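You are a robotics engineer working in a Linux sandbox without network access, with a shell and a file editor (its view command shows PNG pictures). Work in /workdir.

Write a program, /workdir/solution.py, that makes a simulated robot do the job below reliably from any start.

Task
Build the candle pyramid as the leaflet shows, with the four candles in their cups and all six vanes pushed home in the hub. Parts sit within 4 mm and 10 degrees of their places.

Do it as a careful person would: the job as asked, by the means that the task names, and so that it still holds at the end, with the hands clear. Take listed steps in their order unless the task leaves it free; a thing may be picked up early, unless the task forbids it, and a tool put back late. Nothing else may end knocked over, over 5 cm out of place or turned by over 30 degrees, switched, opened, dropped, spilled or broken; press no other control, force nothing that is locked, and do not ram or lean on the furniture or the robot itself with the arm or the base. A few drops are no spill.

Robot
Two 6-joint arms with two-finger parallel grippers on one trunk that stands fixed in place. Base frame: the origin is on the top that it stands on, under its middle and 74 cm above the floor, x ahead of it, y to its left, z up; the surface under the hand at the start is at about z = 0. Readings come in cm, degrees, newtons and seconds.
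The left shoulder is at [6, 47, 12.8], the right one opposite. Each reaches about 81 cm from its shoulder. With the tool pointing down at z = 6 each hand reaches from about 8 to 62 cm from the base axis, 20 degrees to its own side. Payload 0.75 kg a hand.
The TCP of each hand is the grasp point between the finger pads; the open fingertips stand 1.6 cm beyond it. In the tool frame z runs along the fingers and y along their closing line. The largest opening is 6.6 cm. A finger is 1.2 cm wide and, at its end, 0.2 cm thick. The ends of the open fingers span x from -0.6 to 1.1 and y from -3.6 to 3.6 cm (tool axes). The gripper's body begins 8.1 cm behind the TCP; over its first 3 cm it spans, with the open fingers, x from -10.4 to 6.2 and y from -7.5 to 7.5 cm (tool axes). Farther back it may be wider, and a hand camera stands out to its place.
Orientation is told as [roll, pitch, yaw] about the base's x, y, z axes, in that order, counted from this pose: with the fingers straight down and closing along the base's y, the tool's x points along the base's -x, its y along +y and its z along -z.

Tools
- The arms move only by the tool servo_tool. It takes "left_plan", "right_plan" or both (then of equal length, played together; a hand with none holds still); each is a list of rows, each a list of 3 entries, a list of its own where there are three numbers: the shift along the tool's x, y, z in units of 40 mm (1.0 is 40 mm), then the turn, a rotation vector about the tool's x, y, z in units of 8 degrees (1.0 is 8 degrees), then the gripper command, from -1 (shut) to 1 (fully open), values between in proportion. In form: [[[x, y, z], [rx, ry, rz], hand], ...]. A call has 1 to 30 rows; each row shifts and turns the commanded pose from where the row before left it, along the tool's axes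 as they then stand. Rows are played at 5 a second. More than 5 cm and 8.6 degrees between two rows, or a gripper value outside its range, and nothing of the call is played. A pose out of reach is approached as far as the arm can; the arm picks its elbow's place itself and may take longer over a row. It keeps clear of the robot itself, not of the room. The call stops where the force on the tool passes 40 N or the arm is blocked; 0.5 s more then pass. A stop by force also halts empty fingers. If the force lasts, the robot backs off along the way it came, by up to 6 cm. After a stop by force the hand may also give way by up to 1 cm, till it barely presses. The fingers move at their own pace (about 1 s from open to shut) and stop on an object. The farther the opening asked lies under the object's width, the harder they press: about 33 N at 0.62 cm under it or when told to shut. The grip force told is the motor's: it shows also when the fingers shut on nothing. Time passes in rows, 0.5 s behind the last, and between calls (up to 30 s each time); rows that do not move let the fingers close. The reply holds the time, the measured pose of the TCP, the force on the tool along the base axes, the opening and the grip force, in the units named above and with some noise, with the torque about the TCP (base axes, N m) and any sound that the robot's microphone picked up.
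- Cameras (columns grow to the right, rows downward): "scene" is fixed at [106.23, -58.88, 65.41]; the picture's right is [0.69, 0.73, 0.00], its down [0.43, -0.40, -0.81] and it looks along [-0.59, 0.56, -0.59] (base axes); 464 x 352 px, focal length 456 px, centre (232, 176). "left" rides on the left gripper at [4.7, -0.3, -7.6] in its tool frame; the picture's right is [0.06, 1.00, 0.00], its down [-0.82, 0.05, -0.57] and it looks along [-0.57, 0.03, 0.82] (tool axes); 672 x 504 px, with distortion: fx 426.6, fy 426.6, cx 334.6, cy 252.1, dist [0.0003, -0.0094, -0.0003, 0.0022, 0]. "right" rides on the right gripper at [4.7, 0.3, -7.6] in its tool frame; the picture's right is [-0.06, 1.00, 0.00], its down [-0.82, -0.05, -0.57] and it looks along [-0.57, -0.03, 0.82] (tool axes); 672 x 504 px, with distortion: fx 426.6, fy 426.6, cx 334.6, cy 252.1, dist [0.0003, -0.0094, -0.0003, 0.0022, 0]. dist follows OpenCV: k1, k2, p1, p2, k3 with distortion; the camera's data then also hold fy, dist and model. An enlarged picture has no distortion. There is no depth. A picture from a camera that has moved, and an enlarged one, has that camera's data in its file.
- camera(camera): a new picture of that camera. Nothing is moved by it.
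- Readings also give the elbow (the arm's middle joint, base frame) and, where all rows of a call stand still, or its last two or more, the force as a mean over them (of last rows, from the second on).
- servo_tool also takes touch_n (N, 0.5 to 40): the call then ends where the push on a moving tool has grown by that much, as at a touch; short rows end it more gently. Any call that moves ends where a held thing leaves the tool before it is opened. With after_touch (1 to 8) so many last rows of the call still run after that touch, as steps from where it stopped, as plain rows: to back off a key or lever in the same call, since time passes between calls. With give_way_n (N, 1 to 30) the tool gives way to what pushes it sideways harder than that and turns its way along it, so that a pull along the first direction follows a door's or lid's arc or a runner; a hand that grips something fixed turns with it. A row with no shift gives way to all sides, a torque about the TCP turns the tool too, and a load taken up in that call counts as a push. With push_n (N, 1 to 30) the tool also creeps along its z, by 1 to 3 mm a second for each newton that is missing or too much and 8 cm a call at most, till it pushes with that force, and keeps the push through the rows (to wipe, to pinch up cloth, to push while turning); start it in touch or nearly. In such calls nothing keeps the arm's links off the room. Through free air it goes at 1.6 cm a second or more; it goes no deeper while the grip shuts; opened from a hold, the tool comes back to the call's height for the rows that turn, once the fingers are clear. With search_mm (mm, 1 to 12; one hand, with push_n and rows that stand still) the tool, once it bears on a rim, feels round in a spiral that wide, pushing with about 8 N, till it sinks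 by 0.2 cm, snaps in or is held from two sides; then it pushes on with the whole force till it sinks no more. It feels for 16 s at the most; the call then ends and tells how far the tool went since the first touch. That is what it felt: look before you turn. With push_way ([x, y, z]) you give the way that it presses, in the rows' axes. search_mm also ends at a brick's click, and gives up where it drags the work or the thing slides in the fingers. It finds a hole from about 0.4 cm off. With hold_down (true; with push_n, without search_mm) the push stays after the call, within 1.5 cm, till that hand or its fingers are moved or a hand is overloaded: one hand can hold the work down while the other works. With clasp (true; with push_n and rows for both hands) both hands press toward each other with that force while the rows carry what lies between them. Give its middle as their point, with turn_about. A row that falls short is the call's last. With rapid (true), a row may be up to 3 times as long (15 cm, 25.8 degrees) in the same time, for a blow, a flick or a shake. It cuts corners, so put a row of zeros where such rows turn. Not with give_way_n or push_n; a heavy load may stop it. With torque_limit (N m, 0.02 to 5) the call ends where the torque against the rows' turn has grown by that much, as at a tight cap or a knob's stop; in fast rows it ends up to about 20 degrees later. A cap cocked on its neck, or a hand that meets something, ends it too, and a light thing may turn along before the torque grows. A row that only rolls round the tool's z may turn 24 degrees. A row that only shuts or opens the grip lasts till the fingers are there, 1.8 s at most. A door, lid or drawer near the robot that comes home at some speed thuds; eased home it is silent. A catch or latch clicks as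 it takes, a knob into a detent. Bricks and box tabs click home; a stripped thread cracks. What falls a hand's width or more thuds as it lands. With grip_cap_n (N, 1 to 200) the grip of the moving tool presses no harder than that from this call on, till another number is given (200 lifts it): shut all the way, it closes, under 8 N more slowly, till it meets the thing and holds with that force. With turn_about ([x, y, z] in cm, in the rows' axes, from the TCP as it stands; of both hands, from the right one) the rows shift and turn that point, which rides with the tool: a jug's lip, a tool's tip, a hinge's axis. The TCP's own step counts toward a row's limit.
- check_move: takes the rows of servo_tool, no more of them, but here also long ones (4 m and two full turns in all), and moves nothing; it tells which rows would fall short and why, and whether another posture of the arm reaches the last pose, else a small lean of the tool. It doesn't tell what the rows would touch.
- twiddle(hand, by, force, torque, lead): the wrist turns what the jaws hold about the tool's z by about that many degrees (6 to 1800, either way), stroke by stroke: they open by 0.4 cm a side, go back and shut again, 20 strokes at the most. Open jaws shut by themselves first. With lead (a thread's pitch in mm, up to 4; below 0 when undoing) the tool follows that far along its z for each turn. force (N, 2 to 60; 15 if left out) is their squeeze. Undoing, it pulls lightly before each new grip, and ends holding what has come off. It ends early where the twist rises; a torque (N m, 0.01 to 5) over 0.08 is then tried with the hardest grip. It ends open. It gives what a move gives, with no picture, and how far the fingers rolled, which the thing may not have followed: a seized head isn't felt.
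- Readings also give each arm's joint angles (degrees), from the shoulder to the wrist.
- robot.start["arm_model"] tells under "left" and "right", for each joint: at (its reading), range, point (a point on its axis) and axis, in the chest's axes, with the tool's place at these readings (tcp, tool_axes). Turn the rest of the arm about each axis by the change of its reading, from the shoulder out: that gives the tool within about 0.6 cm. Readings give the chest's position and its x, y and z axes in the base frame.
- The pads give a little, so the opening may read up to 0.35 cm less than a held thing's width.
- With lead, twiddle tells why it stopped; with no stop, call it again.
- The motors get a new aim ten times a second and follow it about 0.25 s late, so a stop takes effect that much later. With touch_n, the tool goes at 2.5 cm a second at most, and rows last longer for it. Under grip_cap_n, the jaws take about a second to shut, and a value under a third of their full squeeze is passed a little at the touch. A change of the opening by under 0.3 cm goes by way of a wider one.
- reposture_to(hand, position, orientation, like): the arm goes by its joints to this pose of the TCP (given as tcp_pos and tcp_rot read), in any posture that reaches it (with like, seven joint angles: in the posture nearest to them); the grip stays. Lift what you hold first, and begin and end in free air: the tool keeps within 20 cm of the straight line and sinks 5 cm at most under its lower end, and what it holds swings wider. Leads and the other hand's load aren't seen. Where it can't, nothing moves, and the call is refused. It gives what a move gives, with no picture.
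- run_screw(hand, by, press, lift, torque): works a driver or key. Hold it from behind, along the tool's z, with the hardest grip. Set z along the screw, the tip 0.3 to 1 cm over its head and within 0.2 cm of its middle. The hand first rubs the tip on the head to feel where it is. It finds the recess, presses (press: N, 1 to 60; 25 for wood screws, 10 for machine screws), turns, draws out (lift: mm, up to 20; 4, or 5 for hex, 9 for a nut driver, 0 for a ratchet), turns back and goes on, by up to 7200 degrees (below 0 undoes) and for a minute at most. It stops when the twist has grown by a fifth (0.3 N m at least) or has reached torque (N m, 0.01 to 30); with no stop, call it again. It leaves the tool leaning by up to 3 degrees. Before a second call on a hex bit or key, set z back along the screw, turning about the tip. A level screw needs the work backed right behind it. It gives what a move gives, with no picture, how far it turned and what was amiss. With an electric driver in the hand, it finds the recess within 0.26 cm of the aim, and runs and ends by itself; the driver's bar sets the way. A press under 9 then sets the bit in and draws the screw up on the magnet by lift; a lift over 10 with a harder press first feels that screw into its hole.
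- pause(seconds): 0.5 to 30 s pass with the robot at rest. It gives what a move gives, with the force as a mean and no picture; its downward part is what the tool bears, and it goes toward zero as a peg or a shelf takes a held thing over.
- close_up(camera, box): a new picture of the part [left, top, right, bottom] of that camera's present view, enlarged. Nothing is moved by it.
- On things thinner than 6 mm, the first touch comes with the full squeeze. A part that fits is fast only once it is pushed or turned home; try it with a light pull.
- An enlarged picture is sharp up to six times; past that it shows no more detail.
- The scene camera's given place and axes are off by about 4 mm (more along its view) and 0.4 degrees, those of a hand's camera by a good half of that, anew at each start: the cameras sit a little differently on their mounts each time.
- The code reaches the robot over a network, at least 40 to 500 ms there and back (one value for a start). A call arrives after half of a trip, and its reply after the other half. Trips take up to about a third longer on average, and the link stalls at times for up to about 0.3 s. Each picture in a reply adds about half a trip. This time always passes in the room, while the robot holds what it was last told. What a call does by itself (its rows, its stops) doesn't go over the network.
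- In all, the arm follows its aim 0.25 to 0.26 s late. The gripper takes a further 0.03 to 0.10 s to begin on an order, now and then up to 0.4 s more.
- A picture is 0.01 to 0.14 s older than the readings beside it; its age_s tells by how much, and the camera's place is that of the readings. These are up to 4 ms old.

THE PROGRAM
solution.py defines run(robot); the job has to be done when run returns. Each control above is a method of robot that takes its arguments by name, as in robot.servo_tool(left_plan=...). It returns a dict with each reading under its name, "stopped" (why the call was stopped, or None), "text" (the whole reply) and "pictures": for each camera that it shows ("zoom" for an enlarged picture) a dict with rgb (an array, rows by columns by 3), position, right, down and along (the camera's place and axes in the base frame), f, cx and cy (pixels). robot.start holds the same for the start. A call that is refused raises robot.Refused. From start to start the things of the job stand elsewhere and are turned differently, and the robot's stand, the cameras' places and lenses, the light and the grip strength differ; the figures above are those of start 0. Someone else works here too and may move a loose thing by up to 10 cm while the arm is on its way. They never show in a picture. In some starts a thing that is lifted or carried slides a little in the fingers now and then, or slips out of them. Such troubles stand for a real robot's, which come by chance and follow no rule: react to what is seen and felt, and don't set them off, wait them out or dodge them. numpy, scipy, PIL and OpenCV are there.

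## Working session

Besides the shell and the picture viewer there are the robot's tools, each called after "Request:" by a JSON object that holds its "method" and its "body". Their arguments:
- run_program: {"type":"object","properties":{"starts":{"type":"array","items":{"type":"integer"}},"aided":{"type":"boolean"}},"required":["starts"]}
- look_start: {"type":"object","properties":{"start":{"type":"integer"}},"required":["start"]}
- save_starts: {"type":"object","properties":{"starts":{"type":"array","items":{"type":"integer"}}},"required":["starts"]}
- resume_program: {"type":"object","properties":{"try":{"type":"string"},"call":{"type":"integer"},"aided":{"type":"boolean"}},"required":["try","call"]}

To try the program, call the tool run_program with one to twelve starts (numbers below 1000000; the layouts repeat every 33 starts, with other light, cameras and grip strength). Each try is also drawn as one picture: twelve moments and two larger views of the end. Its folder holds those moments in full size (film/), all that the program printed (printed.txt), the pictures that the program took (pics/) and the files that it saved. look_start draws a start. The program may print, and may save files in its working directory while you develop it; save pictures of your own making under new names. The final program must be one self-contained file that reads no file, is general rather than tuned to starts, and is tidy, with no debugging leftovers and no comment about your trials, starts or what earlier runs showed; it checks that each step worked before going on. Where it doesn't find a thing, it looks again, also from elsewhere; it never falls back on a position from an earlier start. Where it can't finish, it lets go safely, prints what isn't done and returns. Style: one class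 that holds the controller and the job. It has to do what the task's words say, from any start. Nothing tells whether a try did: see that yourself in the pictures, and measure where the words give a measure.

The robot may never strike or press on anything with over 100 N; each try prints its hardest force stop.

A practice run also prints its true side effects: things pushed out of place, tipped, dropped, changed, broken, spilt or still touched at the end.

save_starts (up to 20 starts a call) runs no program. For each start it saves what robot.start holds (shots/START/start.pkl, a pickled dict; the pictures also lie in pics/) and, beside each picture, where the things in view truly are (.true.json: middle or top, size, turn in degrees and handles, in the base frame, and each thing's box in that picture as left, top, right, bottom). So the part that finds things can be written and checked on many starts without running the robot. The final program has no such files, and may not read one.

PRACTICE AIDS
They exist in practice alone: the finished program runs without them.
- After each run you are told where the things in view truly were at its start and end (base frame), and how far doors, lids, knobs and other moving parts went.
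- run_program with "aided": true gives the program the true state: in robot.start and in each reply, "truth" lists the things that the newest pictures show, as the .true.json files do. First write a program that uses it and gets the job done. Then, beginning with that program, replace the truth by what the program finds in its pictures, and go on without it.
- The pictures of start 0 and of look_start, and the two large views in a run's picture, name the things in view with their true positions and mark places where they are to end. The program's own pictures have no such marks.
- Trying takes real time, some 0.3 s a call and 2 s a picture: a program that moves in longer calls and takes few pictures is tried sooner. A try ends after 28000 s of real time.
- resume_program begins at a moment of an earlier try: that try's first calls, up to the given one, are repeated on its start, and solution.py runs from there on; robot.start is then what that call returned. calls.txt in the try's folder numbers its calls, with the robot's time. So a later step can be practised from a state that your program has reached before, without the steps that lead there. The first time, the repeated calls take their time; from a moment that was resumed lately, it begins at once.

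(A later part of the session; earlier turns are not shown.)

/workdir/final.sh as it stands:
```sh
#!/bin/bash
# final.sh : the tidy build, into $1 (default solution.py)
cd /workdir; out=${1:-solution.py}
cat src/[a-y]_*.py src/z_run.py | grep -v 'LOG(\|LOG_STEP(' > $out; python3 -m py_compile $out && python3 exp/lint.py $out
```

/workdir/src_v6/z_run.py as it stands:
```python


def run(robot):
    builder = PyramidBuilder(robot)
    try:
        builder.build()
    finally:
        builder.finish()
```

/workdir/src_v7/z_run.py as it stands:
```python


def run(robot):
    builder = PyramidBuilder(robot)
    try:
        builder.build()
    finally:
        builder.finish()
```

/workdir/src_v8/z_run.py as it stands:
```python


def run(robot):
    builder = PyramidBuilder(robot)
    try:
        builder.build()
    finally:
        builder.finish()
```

Request:
{"method": "run_program", "body": {"starts": [222,255,288,156,189,123,269,294,268,274], "aided": true}}

```text
start 222: the program ran to its end; ended at 85 s after 43 calls; force stops 0; side effects: none; picture: runs/040_start222/film.png
truly, at the start (base frame, cm): pyramid foot middle [57.2, 4.1, 2.9], turned -3.0 degrees; tree turntable middle [59.1, -11.9, 3.8], turned 89.0 degrees; turned post middle [53.4, -27.4, 2.2], turned 162.0 degrees; turned post middle [58.4, -27.4, 2.2], turned 162.0 degrees; pyramid yoke middle [70.8, 12.8, 0.6], turned 89.0 degrees; brass shaft middle [47.5, -22.8, 2.6], turned 179.0 degrees; small beeswax candle middle [40.3, -31.7, 4.3], turned 89.0 degrees; small beeswax candle middle [40.4, -26.9, 4.3], turned 89.0 degrees; small beeswax candle middle [40.4, -22.1, 4.3], turned 89.0 degrees; small beeswax candle middle [40.5, -17.3, 4.3], turned 89.0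 degrees; vane hub middle [66.1, -22.0, 4.4], turned -115.0 degrees; pyramid vane middle [45.2, 17.8, 2.1], turned 89.0 degrees; pyramid vane middle [45.2, 24.0, 2.1], turned 89.0 degrees; pyramid vane middle [45.3, 30.2, 2.1], turned 89.0 degrees; pyramid vane middle [45.4, 36.4, 2.1], turned 89.0 degrees; pyramid vane middle [59.2, 23.8, 2.1], turned 89.0 degrees
truly, at the end (base frame, cm): pyramid foot middle [57.2, 4.1, 2.9], turned -3.0 degrees; tree turntable middle [59.1, -11.9, 3.8], turned 89.0 degrees; turned post middle [53.4, -27.4, 2.2], turned 161.0 degrees; turned post middle [58.4, -27.4, 2.2], turned 161.0 degrees; pyramid yoke middle [44.0, 4.5, 2.0], turned 90.0 degrees; brass shaft middle [47.5, -22.8, 2.6], turned 179.0 degrees; small beeswax candle middle [40.3, -31.7, 4.3], turned 89.0 degrees; small beeswax candle middle [40.4, -26.9, 4.3], turned 89.0 degrees; small beeswax candle middle [40.4, -22.1, 4.3], turned 89.0 degrees; small beeswax candle middle [40.5, -17.3, 4.3], turned 89.0 degrees; vane hub middle [66.1, -22.0, 4.4], turned -115.0 degrees; pyramid vane middle [45.2, 17.8, 2.1], turned 89.0 degrees; pyramid vane middle [45.2, 24.0, 2.1], turned 89.0 degrees; pyramid vane middle [45.3, 30.2, 2.1], turned 89.0 degrees; pyramid vane middle [45.4, 36.4, 2.1], turned 89.0 degrees; pyramid vane middle [59.2, 23.8, 2.1], turned 89.0 degrees
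relayed 1

start 255: the program ran to its end; ended at 85 s after 44 calls; force stops 0; side effects: none; picture: runs/040_start255/film.png
truly, at the start (base frame, cm): pyramid foot middle [57.2, 4.1, 2.9], turned -3.0 degrees; tree turntable middle [59.1, -11.9, 3.8], turned 89.0 degrees; turned post middle [53.4, -27.4, 2.2], turned 162.0 degrees; turned post middle [58.4, -27.4, 2.2], turned 162.0 degrees; pyramid yoke middle [70.8, 12.8, 0.6], turned 89.0 degrees; brass shaft middle [47.5, -22.8, 2.6], turned 179.0 degrees; small beeswax candle middle [40.3, -31.7, 4.3], turned 89.0 degrees; small beeswax candle middle [40.4, -26.9, 4.3], turned 89.0 degrees; small beeswax candle middle [40.4, -22.1, 4.3], turned 89.0 degrees; small beeswax candle middle [40.5, -17.3, 4.3], turned 89.0 degrees; vane hub middle [66.1, -22.0, 4.4], turned -115.0 degrees; pyramid vane middle [45.2, 17.8, 2.1], turned 89.0 degrees; pyramid vane middle [45.2, 24.0, 2.1], turned 89.0 degrees; pyramid vane middle [45.3, 30.2, 2.1], turned 89.0 degrees; pyramid vane middle [45.4, 36.4, 2.1], turned 89.0 degrees; pyramid vane middle [59.2, 23.8, 2.1], turned 89.0 degrees
truly, at the end (base frame, cm): pyramid foot middle [57.2, 4.1, 2.9], turned -3.0 degrees; tree turntable middle [59.1, -11.9, 3.8], turned 89.0 degrees; turned post middle [53.4, -27.4, 2.2], turned 161.0 degrees; turned post middle [58.4, -27.4, 2.2], turned 161.0 degrees; pyramid yoke middle [43.9, 4.4, 2.0], turned 89.0 degrees; brass shaft middle [47.5, -22.8, 2.6], turned 179.0 degrees; small beeswax candle middle [40.3, -31.7, 4.3], turned 89.0 degrees; small beeswax candle middle [40.4, -26.9, 4.3], turned 89.0 degrees; small beeswax candle middle [40.4, -22.1, 4.3], turned 89.0 degrees; small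 beeswax candle middle [40.5, -17.3, 4.3], turned 89.0 degrees; vane hub middle [66.1, -22.0, 4.4], turned -115.0 degrees; pyramid vane middle [45.2, 17.8, 2.1], turned 89.0 degrees; pyramid vane middle [45.2, 24.0, 2.1], turned 89.0 degrees; pyramid vane middle [45.3, 30.2, 2.1], turned 89.0 degrees; pyramid vane middle [45.4, 36.4, 2.1], turned 89.0 degrees; pyramid vane middle [59.2, 23.8, 2.1], turned 89.0 degrees
relayed 1

start 288: the program ran to its end; ended at 76 s after 39 calls; force stops 0; side effects: none; picture: runs/040_start288/film.png
truly, at the start (base frame, cm): pyramid foot middle [57.2, 4.1, 2.9], turned -3.0 degrees; tree turntable middle [59.1, -11.9, 3.8], turned 89.0 degrees; turned post middle [53.4, -27.4, 2.2], turned 162.0 degrees; turned post middle [58.4, -27.4, 2.2], turned 162.0 degrees; pyramid yoke middle [70.8, 12.8, 0.6], turned 89.0 degrees; brass shaft middle [47.5, -22.8, 2.6], turned 179.0 degrees; small beeswax candle middle [40.3, -31.7, 4.3], turned 89.0 degrees; small beeswax candle middle [40.4, -26.9, 4.3], turned 89.0 degrees; small beeswax candle middle [40.4, -22.1, 4.3], turned 89.0 degrees; small beeswax candle middle [40.5, -17.3, 4.3], turned 89.0 degrees; vane hub middle [66.1, -22.0, 4.4], turned -115.0 degrees; pyramid vane middle [45.2, 17.8, 2.1], turned 89.0 degrees; pyramid vane middle [45.2, 24.0, 2.1], turned 89.0 degrees; pyramid vane middle [45.3, 30.2, 2.1], turned 89.0 degrees; pyramid vane middle [45.4, 36.4, 2.1], turned 89.0 degrees; pyramid vane middle [59.2, 23.8, 2.1], turned 89.0 degrees
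truly, at the end (base frame, cm): pyramid foot middle [57.2, 4.1, 2.9], turned -3.0 degrees; tree turntable middle [59.1, -11.9, 3.8], turned 89.0 degrees; turned post middle [53.4, -27.4, 2.2], turned 161.0 degrees; turned post middle [58.4, -27.4, 2.2], turned 161.0 degrees; pyramid yoke middle [43.9, 3.2, 2.0], turned 89.0 degrees; brass shaft middle [47.5, -22.8, 2.6], turned 179.0 degrees; small beeswax candle middle [40.3, -31.7, 4.3], turned 89.0 degrees; small beeswax candle middle [40.4, -26.9, 4.3], turned 89.0 degrees; small beeswax candle middle [40.4, -22.1, 4.3], turned 89.0 degrees; small beeswax candle middle [40.5, -17.3, 4.3], turned 89.0 degrees; vane hub middle [66.1, -22.0, 4.4], turned -115.0 degrees; pyramid vane middle [45.2, 17.8, 2.1], turned 89.0 degrees; pyramid vane middle [45.2, 24.0, 2.1], turned 89.0 degrees; pyramid vane middle [45.3, 30.2, 2.1], turned 89.0 degrees; pyramid vane middle [45.4, 36.4, 2.1], turned 89.0 degrees; pyramid vane middle [59.2, 23.8, 2.1], turned 89.0 degrees
relayed 1

start 156: the program ran to its end; ended at 81 s after 44 calls; force stops 0; side effects: none; picture: runs/040_start156/film.png
truly, at the start (base frame, cm): pyramid foot middle [57.2, 4.1, 2.9], turned -3.0 degrees; tree turntable middle [59.1, -11.9, 3.8], turned 89.0 degrees; turned post middle [53.4, -27.4, 2.2], turned 162.0 degrees; turned post middle [58.4, -27.4, 2.2], turned 162.0 degrees; pyramid yoke middle [70.8, 12.8, 0.6], turned 89.0 degrees; brass shaft middle [47.5, -22.8, 2.6], turned 179.0 degrees; small beeswax candle middle [40.3, -31.7, 4.3], turned 89.0 degrees; small beeswax candle middle [40.4, -26.9, 4.3], turned 89.0 degrees; small beeswax candle middle [40.4, -22.1, 4.3], turned 89.0 degrees; small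 beeswax candle middle [40.5, -17.3, 4.3], turned 89.0 degrees; vane hub middle [66.1, -22.0, 4.4], turned -115.0 degrees; pyramid vane middle [45.2, 17.8, 2.1], turned 89.0 degrees; pyramid vane middle [45.2, 24.0, 2.1], turned 89.0 degrees; pyramid vane middle [45.3, 30.2, 2.1], turned 89.0 degrees; pyramid vane middle [45.4, 36.4, 2.1], turned 89.0 degrees; pyramid vane middle [59.2, 23.8, 2.1], turned 89.0 degrees
truly, at the end (base frame, cm): pyramid foot middle [57.2, 4.1, 2.9], turned -3.0 degrees; tree turntable middle [59.1, -11.9, 3.8], turned 89.0 degrees; turned post middle [53.4, -27.4, 2.2], turned 163.0 degrees; turned post middle [58.4, -27.4, 2.2], turned 163.0 degrees; pyramid yoke middle [49.8, 13.8, 2.0], turned 29.0 degrees; brass shaft middle [47.5, -22.8, 2.6], turned 179.0 degrees; small beeswax candle middle [40.3, -31.7, 4.3], turned 89.0 degrees; small beeswax candle middle [40.4, -26.9, 4.3], turned 89.0 degrees; small beeswax candle middle [40.4, -22.1, 4.3], turned 89.0 degrees; small beeswax candle middle [40.5, -17.3, 4.3], turned 89.0 degrees; vane hub middle [66.1, -22.0, 4.4], turned -115.0 degrees; pyramid vane middle [45.2, 17.8, 2.1], turned 89.0 degrees; pyramid vane middle [45.2, 24.0, 2.1], turned 89.0 degrees; pyramid vane middle [45.3, 30.2, 2.1], turned 89.0 degrees; pyramid vane middle [45.4, 36.4, 2.1], turned 89.0 degrees; pyramid vane middle [59.2, 23.8, 2.1], turned 89.0 degrees
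relayed 1

start 189: the program ran to its end; ended at 70 s after 38 calls; force stops 0; side effects: none; picture: runs/040_start189/film.png
truly, at the start (base frame, cm): pyramid foot middle [57.2, 4.1, 2.9], turned -3.0 degrees; tree turntable middle [59.1, -11.9, 3.8], turned 89.0 degrees; turned post middle [53.4, -27.4, 2.2], turned 162.0 degrees; turned post middle [58.4, -27.4, 2.2], turned 162.0 degrees; pyramid yoke middle [70.8, 12.8, 0.6], turned 89.0 degrees; brass shaft middle [47.5, -22.8, 2.6], turned 179.0 degrees; small beeswax candle middle [40.3, -31.7, 4.3], turned 89.0 degrees; small beeswax candle middle [40.4, -26.9, 4.3], turned 89.0 degrees; small beeswax candle middle [40.4, -22.1, 4.3], turned 89.0 degrees; small beeswax candle middle [40.5, -17.3, 4.3], turned 89.0 degrees; vane hub middle [66.1, -22.0, 4.4], turned -115.0 degrees; pyramid vane middle [45.2, 17.8, 2.1], turned 89.0 degrees; pyramid vane middle [45.2, 24.0, 2.1], turned 89.0 degrees; pyramid vane middle [45.3, 30.2, 2.1], turned 89.0 degrees; pyramid vane middle [45.4, 36.4, 2.1], turned 89.0 degrees; pyramid vane middle [59.2, 23.8, 2.1], turned 89.0 degrees
truly, at the end (base frame, cm): pyramid foot middle [57.2, 4.1, 2.9], turned -3.0 degrees; tree turntable middle [59.1, -11.9, 3.8], turned 89.0 degrees; turned post middle [53.4, -27.4, 2.2], turned 163.0 degrees; turned post middle [58.4, -27.4, 2.2], turned 163.0 degrees; pyramid yoke middle [50.3, 13.7, 2.0], turned 30.0 degrees; brass shaft middle [47.5, -22.8, 2.6], turned 179.0 degrees; small beeswax candle middle [40.3, -31.7, 4.3], turned 89.0 degrees; small beeswax candle middle [40.4, -26.9, 4.3], turned 89.0 degrees; small beeswax candle middle [40.4, -22.1, 4.3], turned 89.0 degrees; small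 beeswax candle middle [40.5, -17.3, 4.3], turned 89.0 degrees; vane hub middle [66.1, -22.0, 4.4], turned -115.0 degrees; pyramid vane middle [45.2, 17.8, 2.1], turned 89.0 degrees; pyramid vane middle [45.2, 24.0, 2.1], turned 89.0 degrees; pyramid vane middle [45.3, 30.2, 2.1], turned 89.0 degrees; pyramid vane middle [45.4, 36.4, 2.1], turned 89.0 degrees; pyramid vane middle [59.2, 23.8, 2.1], turned 89.0 degrees
relayed 1

start 123: the program ran to its end; ended at 88 s after 44 calls; force stops 0; side effects: none; picture: runs/040_start123/film.png
truly, at the start (base frame, cm): pyramid foot middle [57.2, 4.1, 2.9], turned -3.0 degrees; tree turntable middle [59.1, -11.9, 3.8], turned 89.0 degrees; turned post middle [53.4, -27.4, 2.2], turned 162.0 degrees; turned post middle [58.4, -27.4, 2.2], turned 162.0 degrees; pyramid yoke middle [70.8, 12.8, 0.6], turned 89.0 degrees; brass shaft middle [47.5, -22.8, 2.6], turned 179.0 degrees; small beeswax candle middle [40.3, -31.7, 4.3], turned 89.0 degrees; small beeswax candle middle [40.4, -26.9, 4.3], turned 89.0 degrees; small beeswax candle middle [40.4, -22.1, 4.3], turned 89.0 degrees; small beeswax candle middle [40.5, -17.3, 4.3], turned 89.0 degrees; vane hub middle [66.1, -22.0, 4.4], turned -115.0 degrees; pyramid vane middle [45.2, 17.8, 2.1], turned 89.0 degrees; pyramid vane middle [45.2, 24.0, 2.1], turned 89.0 degrees; pyramid vane middle [45.3, 30.2, 2.1], turned 89.0 degrees; pyramid vane middle [45.4, 36.4, 2.1], turned 89.0 degrees; pyramid vane middle [59.2, 23.8, 2.1], turned 89.0 degrees
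truly, at the end (base frame, cm): pyramid foot middle [57.2, 4.1, 2.9], turned -3.0 degrees; tree turntable middle [59.1, -11.9, 3.8], turned 89.0 degrees; turned post middle [53.4, -27.4, 2.2], turned 161.0 degrees; turned post middle [58.4, -27.4, 2.2], turned 161.0 degrees; pyramid yoke middle [44.1, 4.4, 2.0], turned 90.0 degrees; brass shaft middle [47.5, -22.8, 2.6], turned 179.0 degrees; small beeswax candle middle [40.3, -31.7, 4.3], turned 89.0 degrees; small beeswax candle middle [40.4, -26.9, 4.3], turned 89.0 degrees; small beeswax candle middle [40.4, -22.1, 4.3], turned 89.0 degrees; small beeswax candle middle [40.5, -17.3, 4.3], turned 89.0 degrees; vane hub middle [66.1, -22.0, 4.4], turned -115.0 degrees; pyramid vane middle [45.2, 17.8, 2.1], turned 89.0 degrees; pyramid vane middle [45.2, 24.0, 2.1], turned 89.0 degrees; pyramid vane middle [45.3, 30.2, 2.1], turned 89.0 degrees; pyramid vane middle [45.4, 36.4, 2.1], turned 89.0 degrees; pyramid vane middle [59.2, 23.8, 2.1], turned 89.0 degrees
relayed 1

start 269: the program ran to its end; ended at 102 s after 70 calls; force stops 0; side effects: none; picture: runs/040_start269/film.png
truly, at the start (base frame, cm): pyramid foot middle [49.0, 5.0, 2.9], turned 90.0 degrees; tree turntable middle [66.9, -13.7, 3.8], turned -178.0 degrees; turned post middle [54.0, -26.5, 2.2], turned 31.0 degrees; turned post middle [59.0, -26.5, 2.2], turned 31.0 degrees; pyramid yoke middle [69.6, 21.7, 1.5], turned 85.0 degrees; brass shaft middle [48.0, -22.0, 2.6], turned 180.0 degrees; small beeswax candle middle [41.0, -31.0, 4.3], turned 90.0 degrees; small beeswax candle middle [41.0, -26.2, 4.3], turned 90.0 degrees; small beeswax candle middle [41.0, -21.4, 4.3], turned 90.0 degrees; small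 beeswax candle middle [41.0, -16.6, 4.3], turned 90.0 degrees; vane hub middle [41.5, -9.5, 4.4], turned 90.0 degrees; pyramid vane middle [45.2, 18.5, 2.1], turned 90.0 degrees; pyramid vane middle [45.2, 24.7, 2.1], turned 90.0 degrees; pyramid vane middle [45.2, 30.9, 2.1], turned 90.0 degrees; pyramid vane middle [45.2, 37.1, 2.1], turned 90.0 degrees; pyramid vane middle [59.2, 24.7, 2.1], turned 90.0 degrees
truly, at the end (base frame, cm): pyramid foot middle [49.0, 5.0, 2.9], turned 90.0 degrees; tree turntable middle [66.9, -13.7, 3.8], turned -178.0 degrees; turned post middle [54.0, -26.5, 2.2], turned 29.0 degrees; turned post middle [59.0, -26.5, 2.2], turned 29.0 degrees; pyramid yoke middle [59.3, 14.5, 2.0], turned 90.0 degrees; brass shaft middle [48.0, -22.0, 2.6], turned 180.0 degrees; small beeswax candle middle [41.0, -31.0, 4.3], turned 90.0 degrees; small beeswax candle middle [41.0, -26.2, 4.3], turned 90.0 degrees; small beeswax candle middle [41.0, -21.4, 4.3], turned 90.0 degrees; small beeswax candle middle [41.0, -16.6, 4.3], turned 90.0 degrees; vane hub middle [41.5, -9.5, 4.4], turned 90.0 degrees; pyramid vane middle [45.2, 18.5, 2.1], turned 90.0 degrees; pyramid vane middle [45.2, 24.7, 2.1], turned 90.0 degrees; pyramid vane middle [45.2, 30.9, 2.1], turned 90.0 degrees; pyramid vane middle [45.2, 37.1, 2.1], turned 90.0 degrees; pyramid vane middle [59.2, 24.7, 2.1], turned 90.0 degrees
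relayed 1

start 294: the program ran to its end; ended at 140 s after 82 calls; force stops 0; side effects: none; picture: runs/040_start294/film.png
truly, at the start (base frame, cm): pyramid foot middle [48.4, 5.1, 2.9], turned 90.0 degrees; tree turntable middle [62.4, -10.8, 3.8], turned -164.0 degrees; turned post middle [53.3, -26.4, 2.2], turned 39.0 degrees; turned post middle [58.3, -26.4, 2.2], turned 39.0 degrees; pyramid yoke middle [69.1, 7.6, 1.5], turned 95.0 degrees; brass shaft middle [47.4, -21.9, 2.6], turned 180.0 degrees; small beeswax candle middle [40.3, -30.9, 4.3], turned 90.0 degrees; small beeswax candle middle [40.3, -26.1, 4.3], turned 90.0 degrees; small beeswax candle middle [40.3, -21.3, 4.3], turned 90.0 degrees; small beeswax candle middle [40.3, -16.5, 4.3], turned 90.0 degrees; vane hub middle [31.8, -30.4, 3.0], turned -101.0 degrees; pyramid vane middle [44.7, 18.6, 2.1], turned 90.0 degrees; pyramid vane middle [44.7, 24.8, 2.1], turned 90.0 degrees; pyramid vane middle [44.7, 31.0, 2.1], turned 90.0 degrees; pyramid vane middle [44.8, 37.2, 2.1], turned 90.0 degrees; pyramid vane middle [58.7, 24.8, 2.1], turned 90.0 degrees
truly, at the end (base frame, cm): pyramid foot middle [48.4, 5.1, 2.9], turned 90.0 degrees; tree turntable middle [62.4, -10.8, 3.8], turned -164.0 degrees; turned post middle [53.3, -26.4, 2.2], turned 40.0 degrees; turned post middle [58.3, -26.4, 2.2], turned 40.0 degrees; pyramid yoke middle [61.7, 14.5, 2.0], turned 90.0 degrees; brass shaft middle [47.4, -21.9, 2.6], turned 180.0 degrees; small beeswax candle middle [40.3, -30.9, 4.3], turned 90.0 degrees; small beeswax candle middle [40.3, -26.1, 4.3], turned 90.0 degrees; small beeswax candle middle [40.3, -21.3, 4.3], turned 90.0 degrees; small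 beeswax candle middle [40.3, -16.5, 4.3], turned 90.0 degrees; vane hub middle [31.8, -30.4, 3.0], turned -101.0 degrees; pyramid vane middle [44.7, 18.6, 2.1], turned 90.0 degrees; pyramid vane middle [44.7, 24.8, 2.1], turned 90.0 degrees; pyramid vane middle [44.7, 31.0, 2.1], turned 90.0 degrees; pyramid vane middle [44.8, 37.2, 2.1], turned 90.0 degrees; pyramid vane middle [58.7, 24.8, 2.1], turned 90.0 degrees
relayed 1

start 268: the program ran to its end; ended at 65 s after 38 calls; force stops 0; side effects: none; picture: runs/040_start268/film.png
truly, at the start (base frame, cm): pyramid foot middle [45.0, -0.4, 2.9], turned 106.0 degrees; tree turntable middle [66.3, -13.5, 3.8], turned 73.0 degrees; turned post middle [54.0, -26.5, 2.2], turned 28.0 degrees; turned post middle [59.0, -26.5, 2.2], turned 28.0 degrees; pyramid yoke middle [65.7, 9.4, 2.0], turned -126.0 degrees; brass shaft middle [48.1, -22.0, 2.6], turned 180.0 degrees; small beeswax candle middle [41.0, -31.0, 4.3], turned 90.0 degrees; small beeswax candle middle [41.0, -26.2, 4.3], turned 90.0 degrees; small beeswax candle middle [41.0, -21.4, 4.3], turned 90.0 degrees; small beeswax candle middle [41.0, -16.6, 4.3], turned 90.0 degrees; vane hub middle [33.3, -27.1, 3.0], turned 14.0 degrees; pyramid vane middle [45.2, 18.5, 2.1], turned 90.0 degrees; pyramid vane middle [45.2, 24.7, 2.1], turned 90.0 degrees; pyramid vane middle [45.2, 30.9, 2.1], turned 90.0 degrees; pyramid vane middle [45.2, 37.1, 2.1], turned 90.0 degrees; pyramid vane middle [59.2, 24.7, 2.1], turned 90.0 degrees
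truly, at the end (base frame, cm): pyramid foot middle [45.0, -0.4, 2.9], turned 106.0 degrees; tree turntable middle [66.3, -13.5, 3.8], turned 73.0 degrees; turned post middle [54.0, -26.5, 2.2], turned 25.0 degrees; turned post middle [59.0, -26.5, 2.2], turned 25.0 degrees; pyramid yoke middle [58.9, 9.7, 2.0], turned -90.0 degrees; brass shaft middle [48.1, -22.0, 2.6], turned 180.0 degrees; small beeswax candle middle [41.0, -31.0, 4.3], turned 90.0 degrees; small beeswax candle middle [41.0, -26.2, 4.3], turned 90.0 degrees; small beeswax candle middle [41.0, -21.4, 4.3], turned 90.0 degrees; small beeswax candle middle [41.0, -16.6, 4.3], turned 90.0 degrees; vane hub middle [33.3, -27.1, 3.0], turned 14.0 degrees; pyramid vane middle [45.2, 18.5, 2.1], turned 90.0 degrees; pyramid vane middle [45.2, 24.7, 2.1], turned 90.0 degrees; pyramid vane middle [45.2, 30.9, 2.1], turned 90.0 degrees; pyramid vane middle [45.2, 37.1, 2.1], turned 90.0 degrees; pyramid vane middle [59.2, 24.7, 2.1], turned 90.0 degrees
relayed 1

start 274: the program ran to its end; ended at 72 s after 40 calls; force stops 0; side effects: none; picture: runs/040_start274/film.png
truly, at the start (base frame, cm): pyramid foot middle [49.2, 5.9, 2.9], turned 89.0 degrees; tree turntable middle [55.4, -11.5, 3.8], turned 141.0 degrees; turned post middle [53.6, -25.7, 2.2], turned 22.0 degrees; turned post middle [58.6, -25.8, 2.2], turned 22.0 degrees; pyramid yoke middle [65.9, 5.7, 2.0], turned 47.0 degrees; brass shaft middle [47.7, -21.1, 2.6], turned 179.0 degrees; small beeswax candle middle [40.5, -30.0, 4.3], turned 89.0 degrees; small beeswax candle middle [40.6, -25.2, 4.3], turned 89.0 degrees; small beeswax candle middle [40.7, -20.4, 4.3], turned 89.0 degrees; small beeswax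 candle middle [40.7, -15.6, 4.3], turned 89.0 degrees; vane hub middle [41.4, -8.5, 4.4], turned 89.0 degrees; pyramid vane middle [45.6, 19.5, 2.1], turned 89.0 degrees; pyramid vane middle [45.7, 25.7, 2.1], turned 89.0 degrees; pyramid vane middle [45.8, 31.9, 2.1], turned 89.0 degrees; pyramid vane middle [46.0, 38.1, 2.1], turned 89.0 degrees; pyramid vane middle [59.7, 25.4, 2.1], turned 89.0 degrees
truly, at the end (base frame, cm): pyramid foot middle [49.2, 5.9, 2.9], turned 89.0 degrees; tree turntable middle [55.4, -11.5, 3.8], turned 141.0 degrees; turned post middle [53.6, -25.7, 2.2], turned 18.0 degrees; turned post middle [58.6, -25.8, 2.2], turned 18.0 degrees; pyramid yoke middle [60.7, 19.6, 2.0], turned 31.0 degrees; brass shaft middle [47.7, -21.1, 2.6], turned 179.0 degrees; small beeswax candle middle [40.5, -30.0, 4.3], turned 89.0 degrees; small beeswax candle middle [40.6, -25.2, 4.3], turned 89.0 degrees; small beeswax candle middle [40.7, -20.4, 4.3], turned 89.0 degrees; small beeswax candle middle [40.7, -15.6, 4.3], turned 89.0 degrees; vane hub middle [41.4, -8.5, 4.4], turned 89.0 degrees; pyramid vane middle [45.6, 19.5, 2.1], turned 89.0 degrees; pyramid vane middle [45.7, 25.7, 2.1], turned 89.0 degrees; pyramid vane middle [45.8, 31.9, 2.1], turned 89.0 degrees; pyramid vane middle [46.0, 38.1, 2.1], turned 89.0 degrees; pyramid vane middle [59.7, 25.4, 2.1], turned 89.0 degrees
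relayed 1
```

```bash
cd /workdir; for f in runs/040_*/log.txt; do echo "== $f"; grep -E " dip|gripped|TROUBLE|moved" $f; done
```

```text
== runs/040_start123/log.txt
[26 56s] moved [ 0.01 -0.04  0.06] [0.08 1.69 0.01]
[31 66s]   dip [-0.01 -0.04  0.29]
[32 67s] gripped yoke 0.9 1.05 29.7 0
== runs/040_start156/log.txt
[27 53s] moved [0.03 0.03 0.03] [ 0.15 -0.39 -0.16]
[32 63s]   dip [ 0.12 -0.03  0.2 ]
[33 64s] gripped yoke 0.9 1.05 19.8 0
== runs/040_start189/log.txt
[23 47s] moved [ 0.   -0.03  0.01] [ 0.06  0.18 -0.02]
[26 53s]   dip [0.06 0.09 0.23]
[27 54s] gripped yoke 0.92 1.05 31.4 0
== runs/040_start222/log.txt
[25 54s] moved [ 0.01 -0.04 -0.  ] [-0.08  0.26 -0.02]
[30 62s]   dip [0.05 0.01 0.22]
[31 64s] gripped yoke 0.91 1.05 32.9 0
== runs/040_start255/log.txt
[26 54s] moved [-0.05 -0.03  0.08] [ 0.26 -0.62 -0.07]
[31 64s]   dip [ 0.02 -0.1   0.16]
[32 65s] gripped yoke 0.9 1.05 33.1 0
== runs/040_start268/log.txt
[23 42s] moved [-0.02  0.05  0.08] [ 0.52 -1.06 -0.17]
[26 48s]   dip [ 0.02 -0.02  0.26]
[27 50s] gripped yoke 0.9 1.05 32.7 0
== runs/040_start269/log.txt
[25 41s] moved [ 0.02 -0.08  0.09] [0.32 1.32 0.25]
[28 46s] gripped yoke 0.0 1.05 24.0 0
[30 48s] TROUBLE the fingers did not get a good hold of the yoke
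[53 80s] moved [-0.05 -0.05  0.13] [ 0.09 -0.03  0.11]
[58 88s]   dip [0.09 0.03 0.04]
[59 89s] gripped yoke 0.89 1.05 33.2 0
== runs/040_start274/log.txt
[23 48s] moved [0.08 0.09 0.01] [-0.05 -0.15 -0.16]
[28 55s]   dip [0.13 0.04 0.24]
[29 57s] gripped yoke 0.89 1.05 33.0 0
== runs/040_start288/log.txt
[23 50s] moved [-0.05 -0.04  0.01] [-0.21  0.54 -0.08]
[26 56s]   dip [0.11 0.02 0.08]
[27 57s] gripped yoke 0.91 1.05 33.0 0
== runs/040_start294/log.txt
[23 44s] moved [0.05 0.02 0.07] [ 0.77  2.21 -0.59]
[26 49s] gripped yoke 0.0 1.05 23.5 -10
[28 52s] TROUBLE the fingers did not get a good hold of the yoke
[65 117s] moved [ 0.19 -0.12 -0.09] [-0.75 -3.2  -0.13]
[70 126s]   dip [0.09 0.08 0.22]
[71 128s] gripped yoke 0.91 1.05 30.5 0
```

```bash
cd /workdir; rm -rf src_v9; cp -r src src_v9; ./final.sh; cp solution.py solution_v9_final.py; grep -c "" solution.py; grep -n "LOG\|truth\|open(" solution.py
```

```text
unused globals ['run']
unused methods Record []
unused methods Trouble []
unused methods PyramidBuilder []
unused fields []
2641 lines; long: []
2640
```

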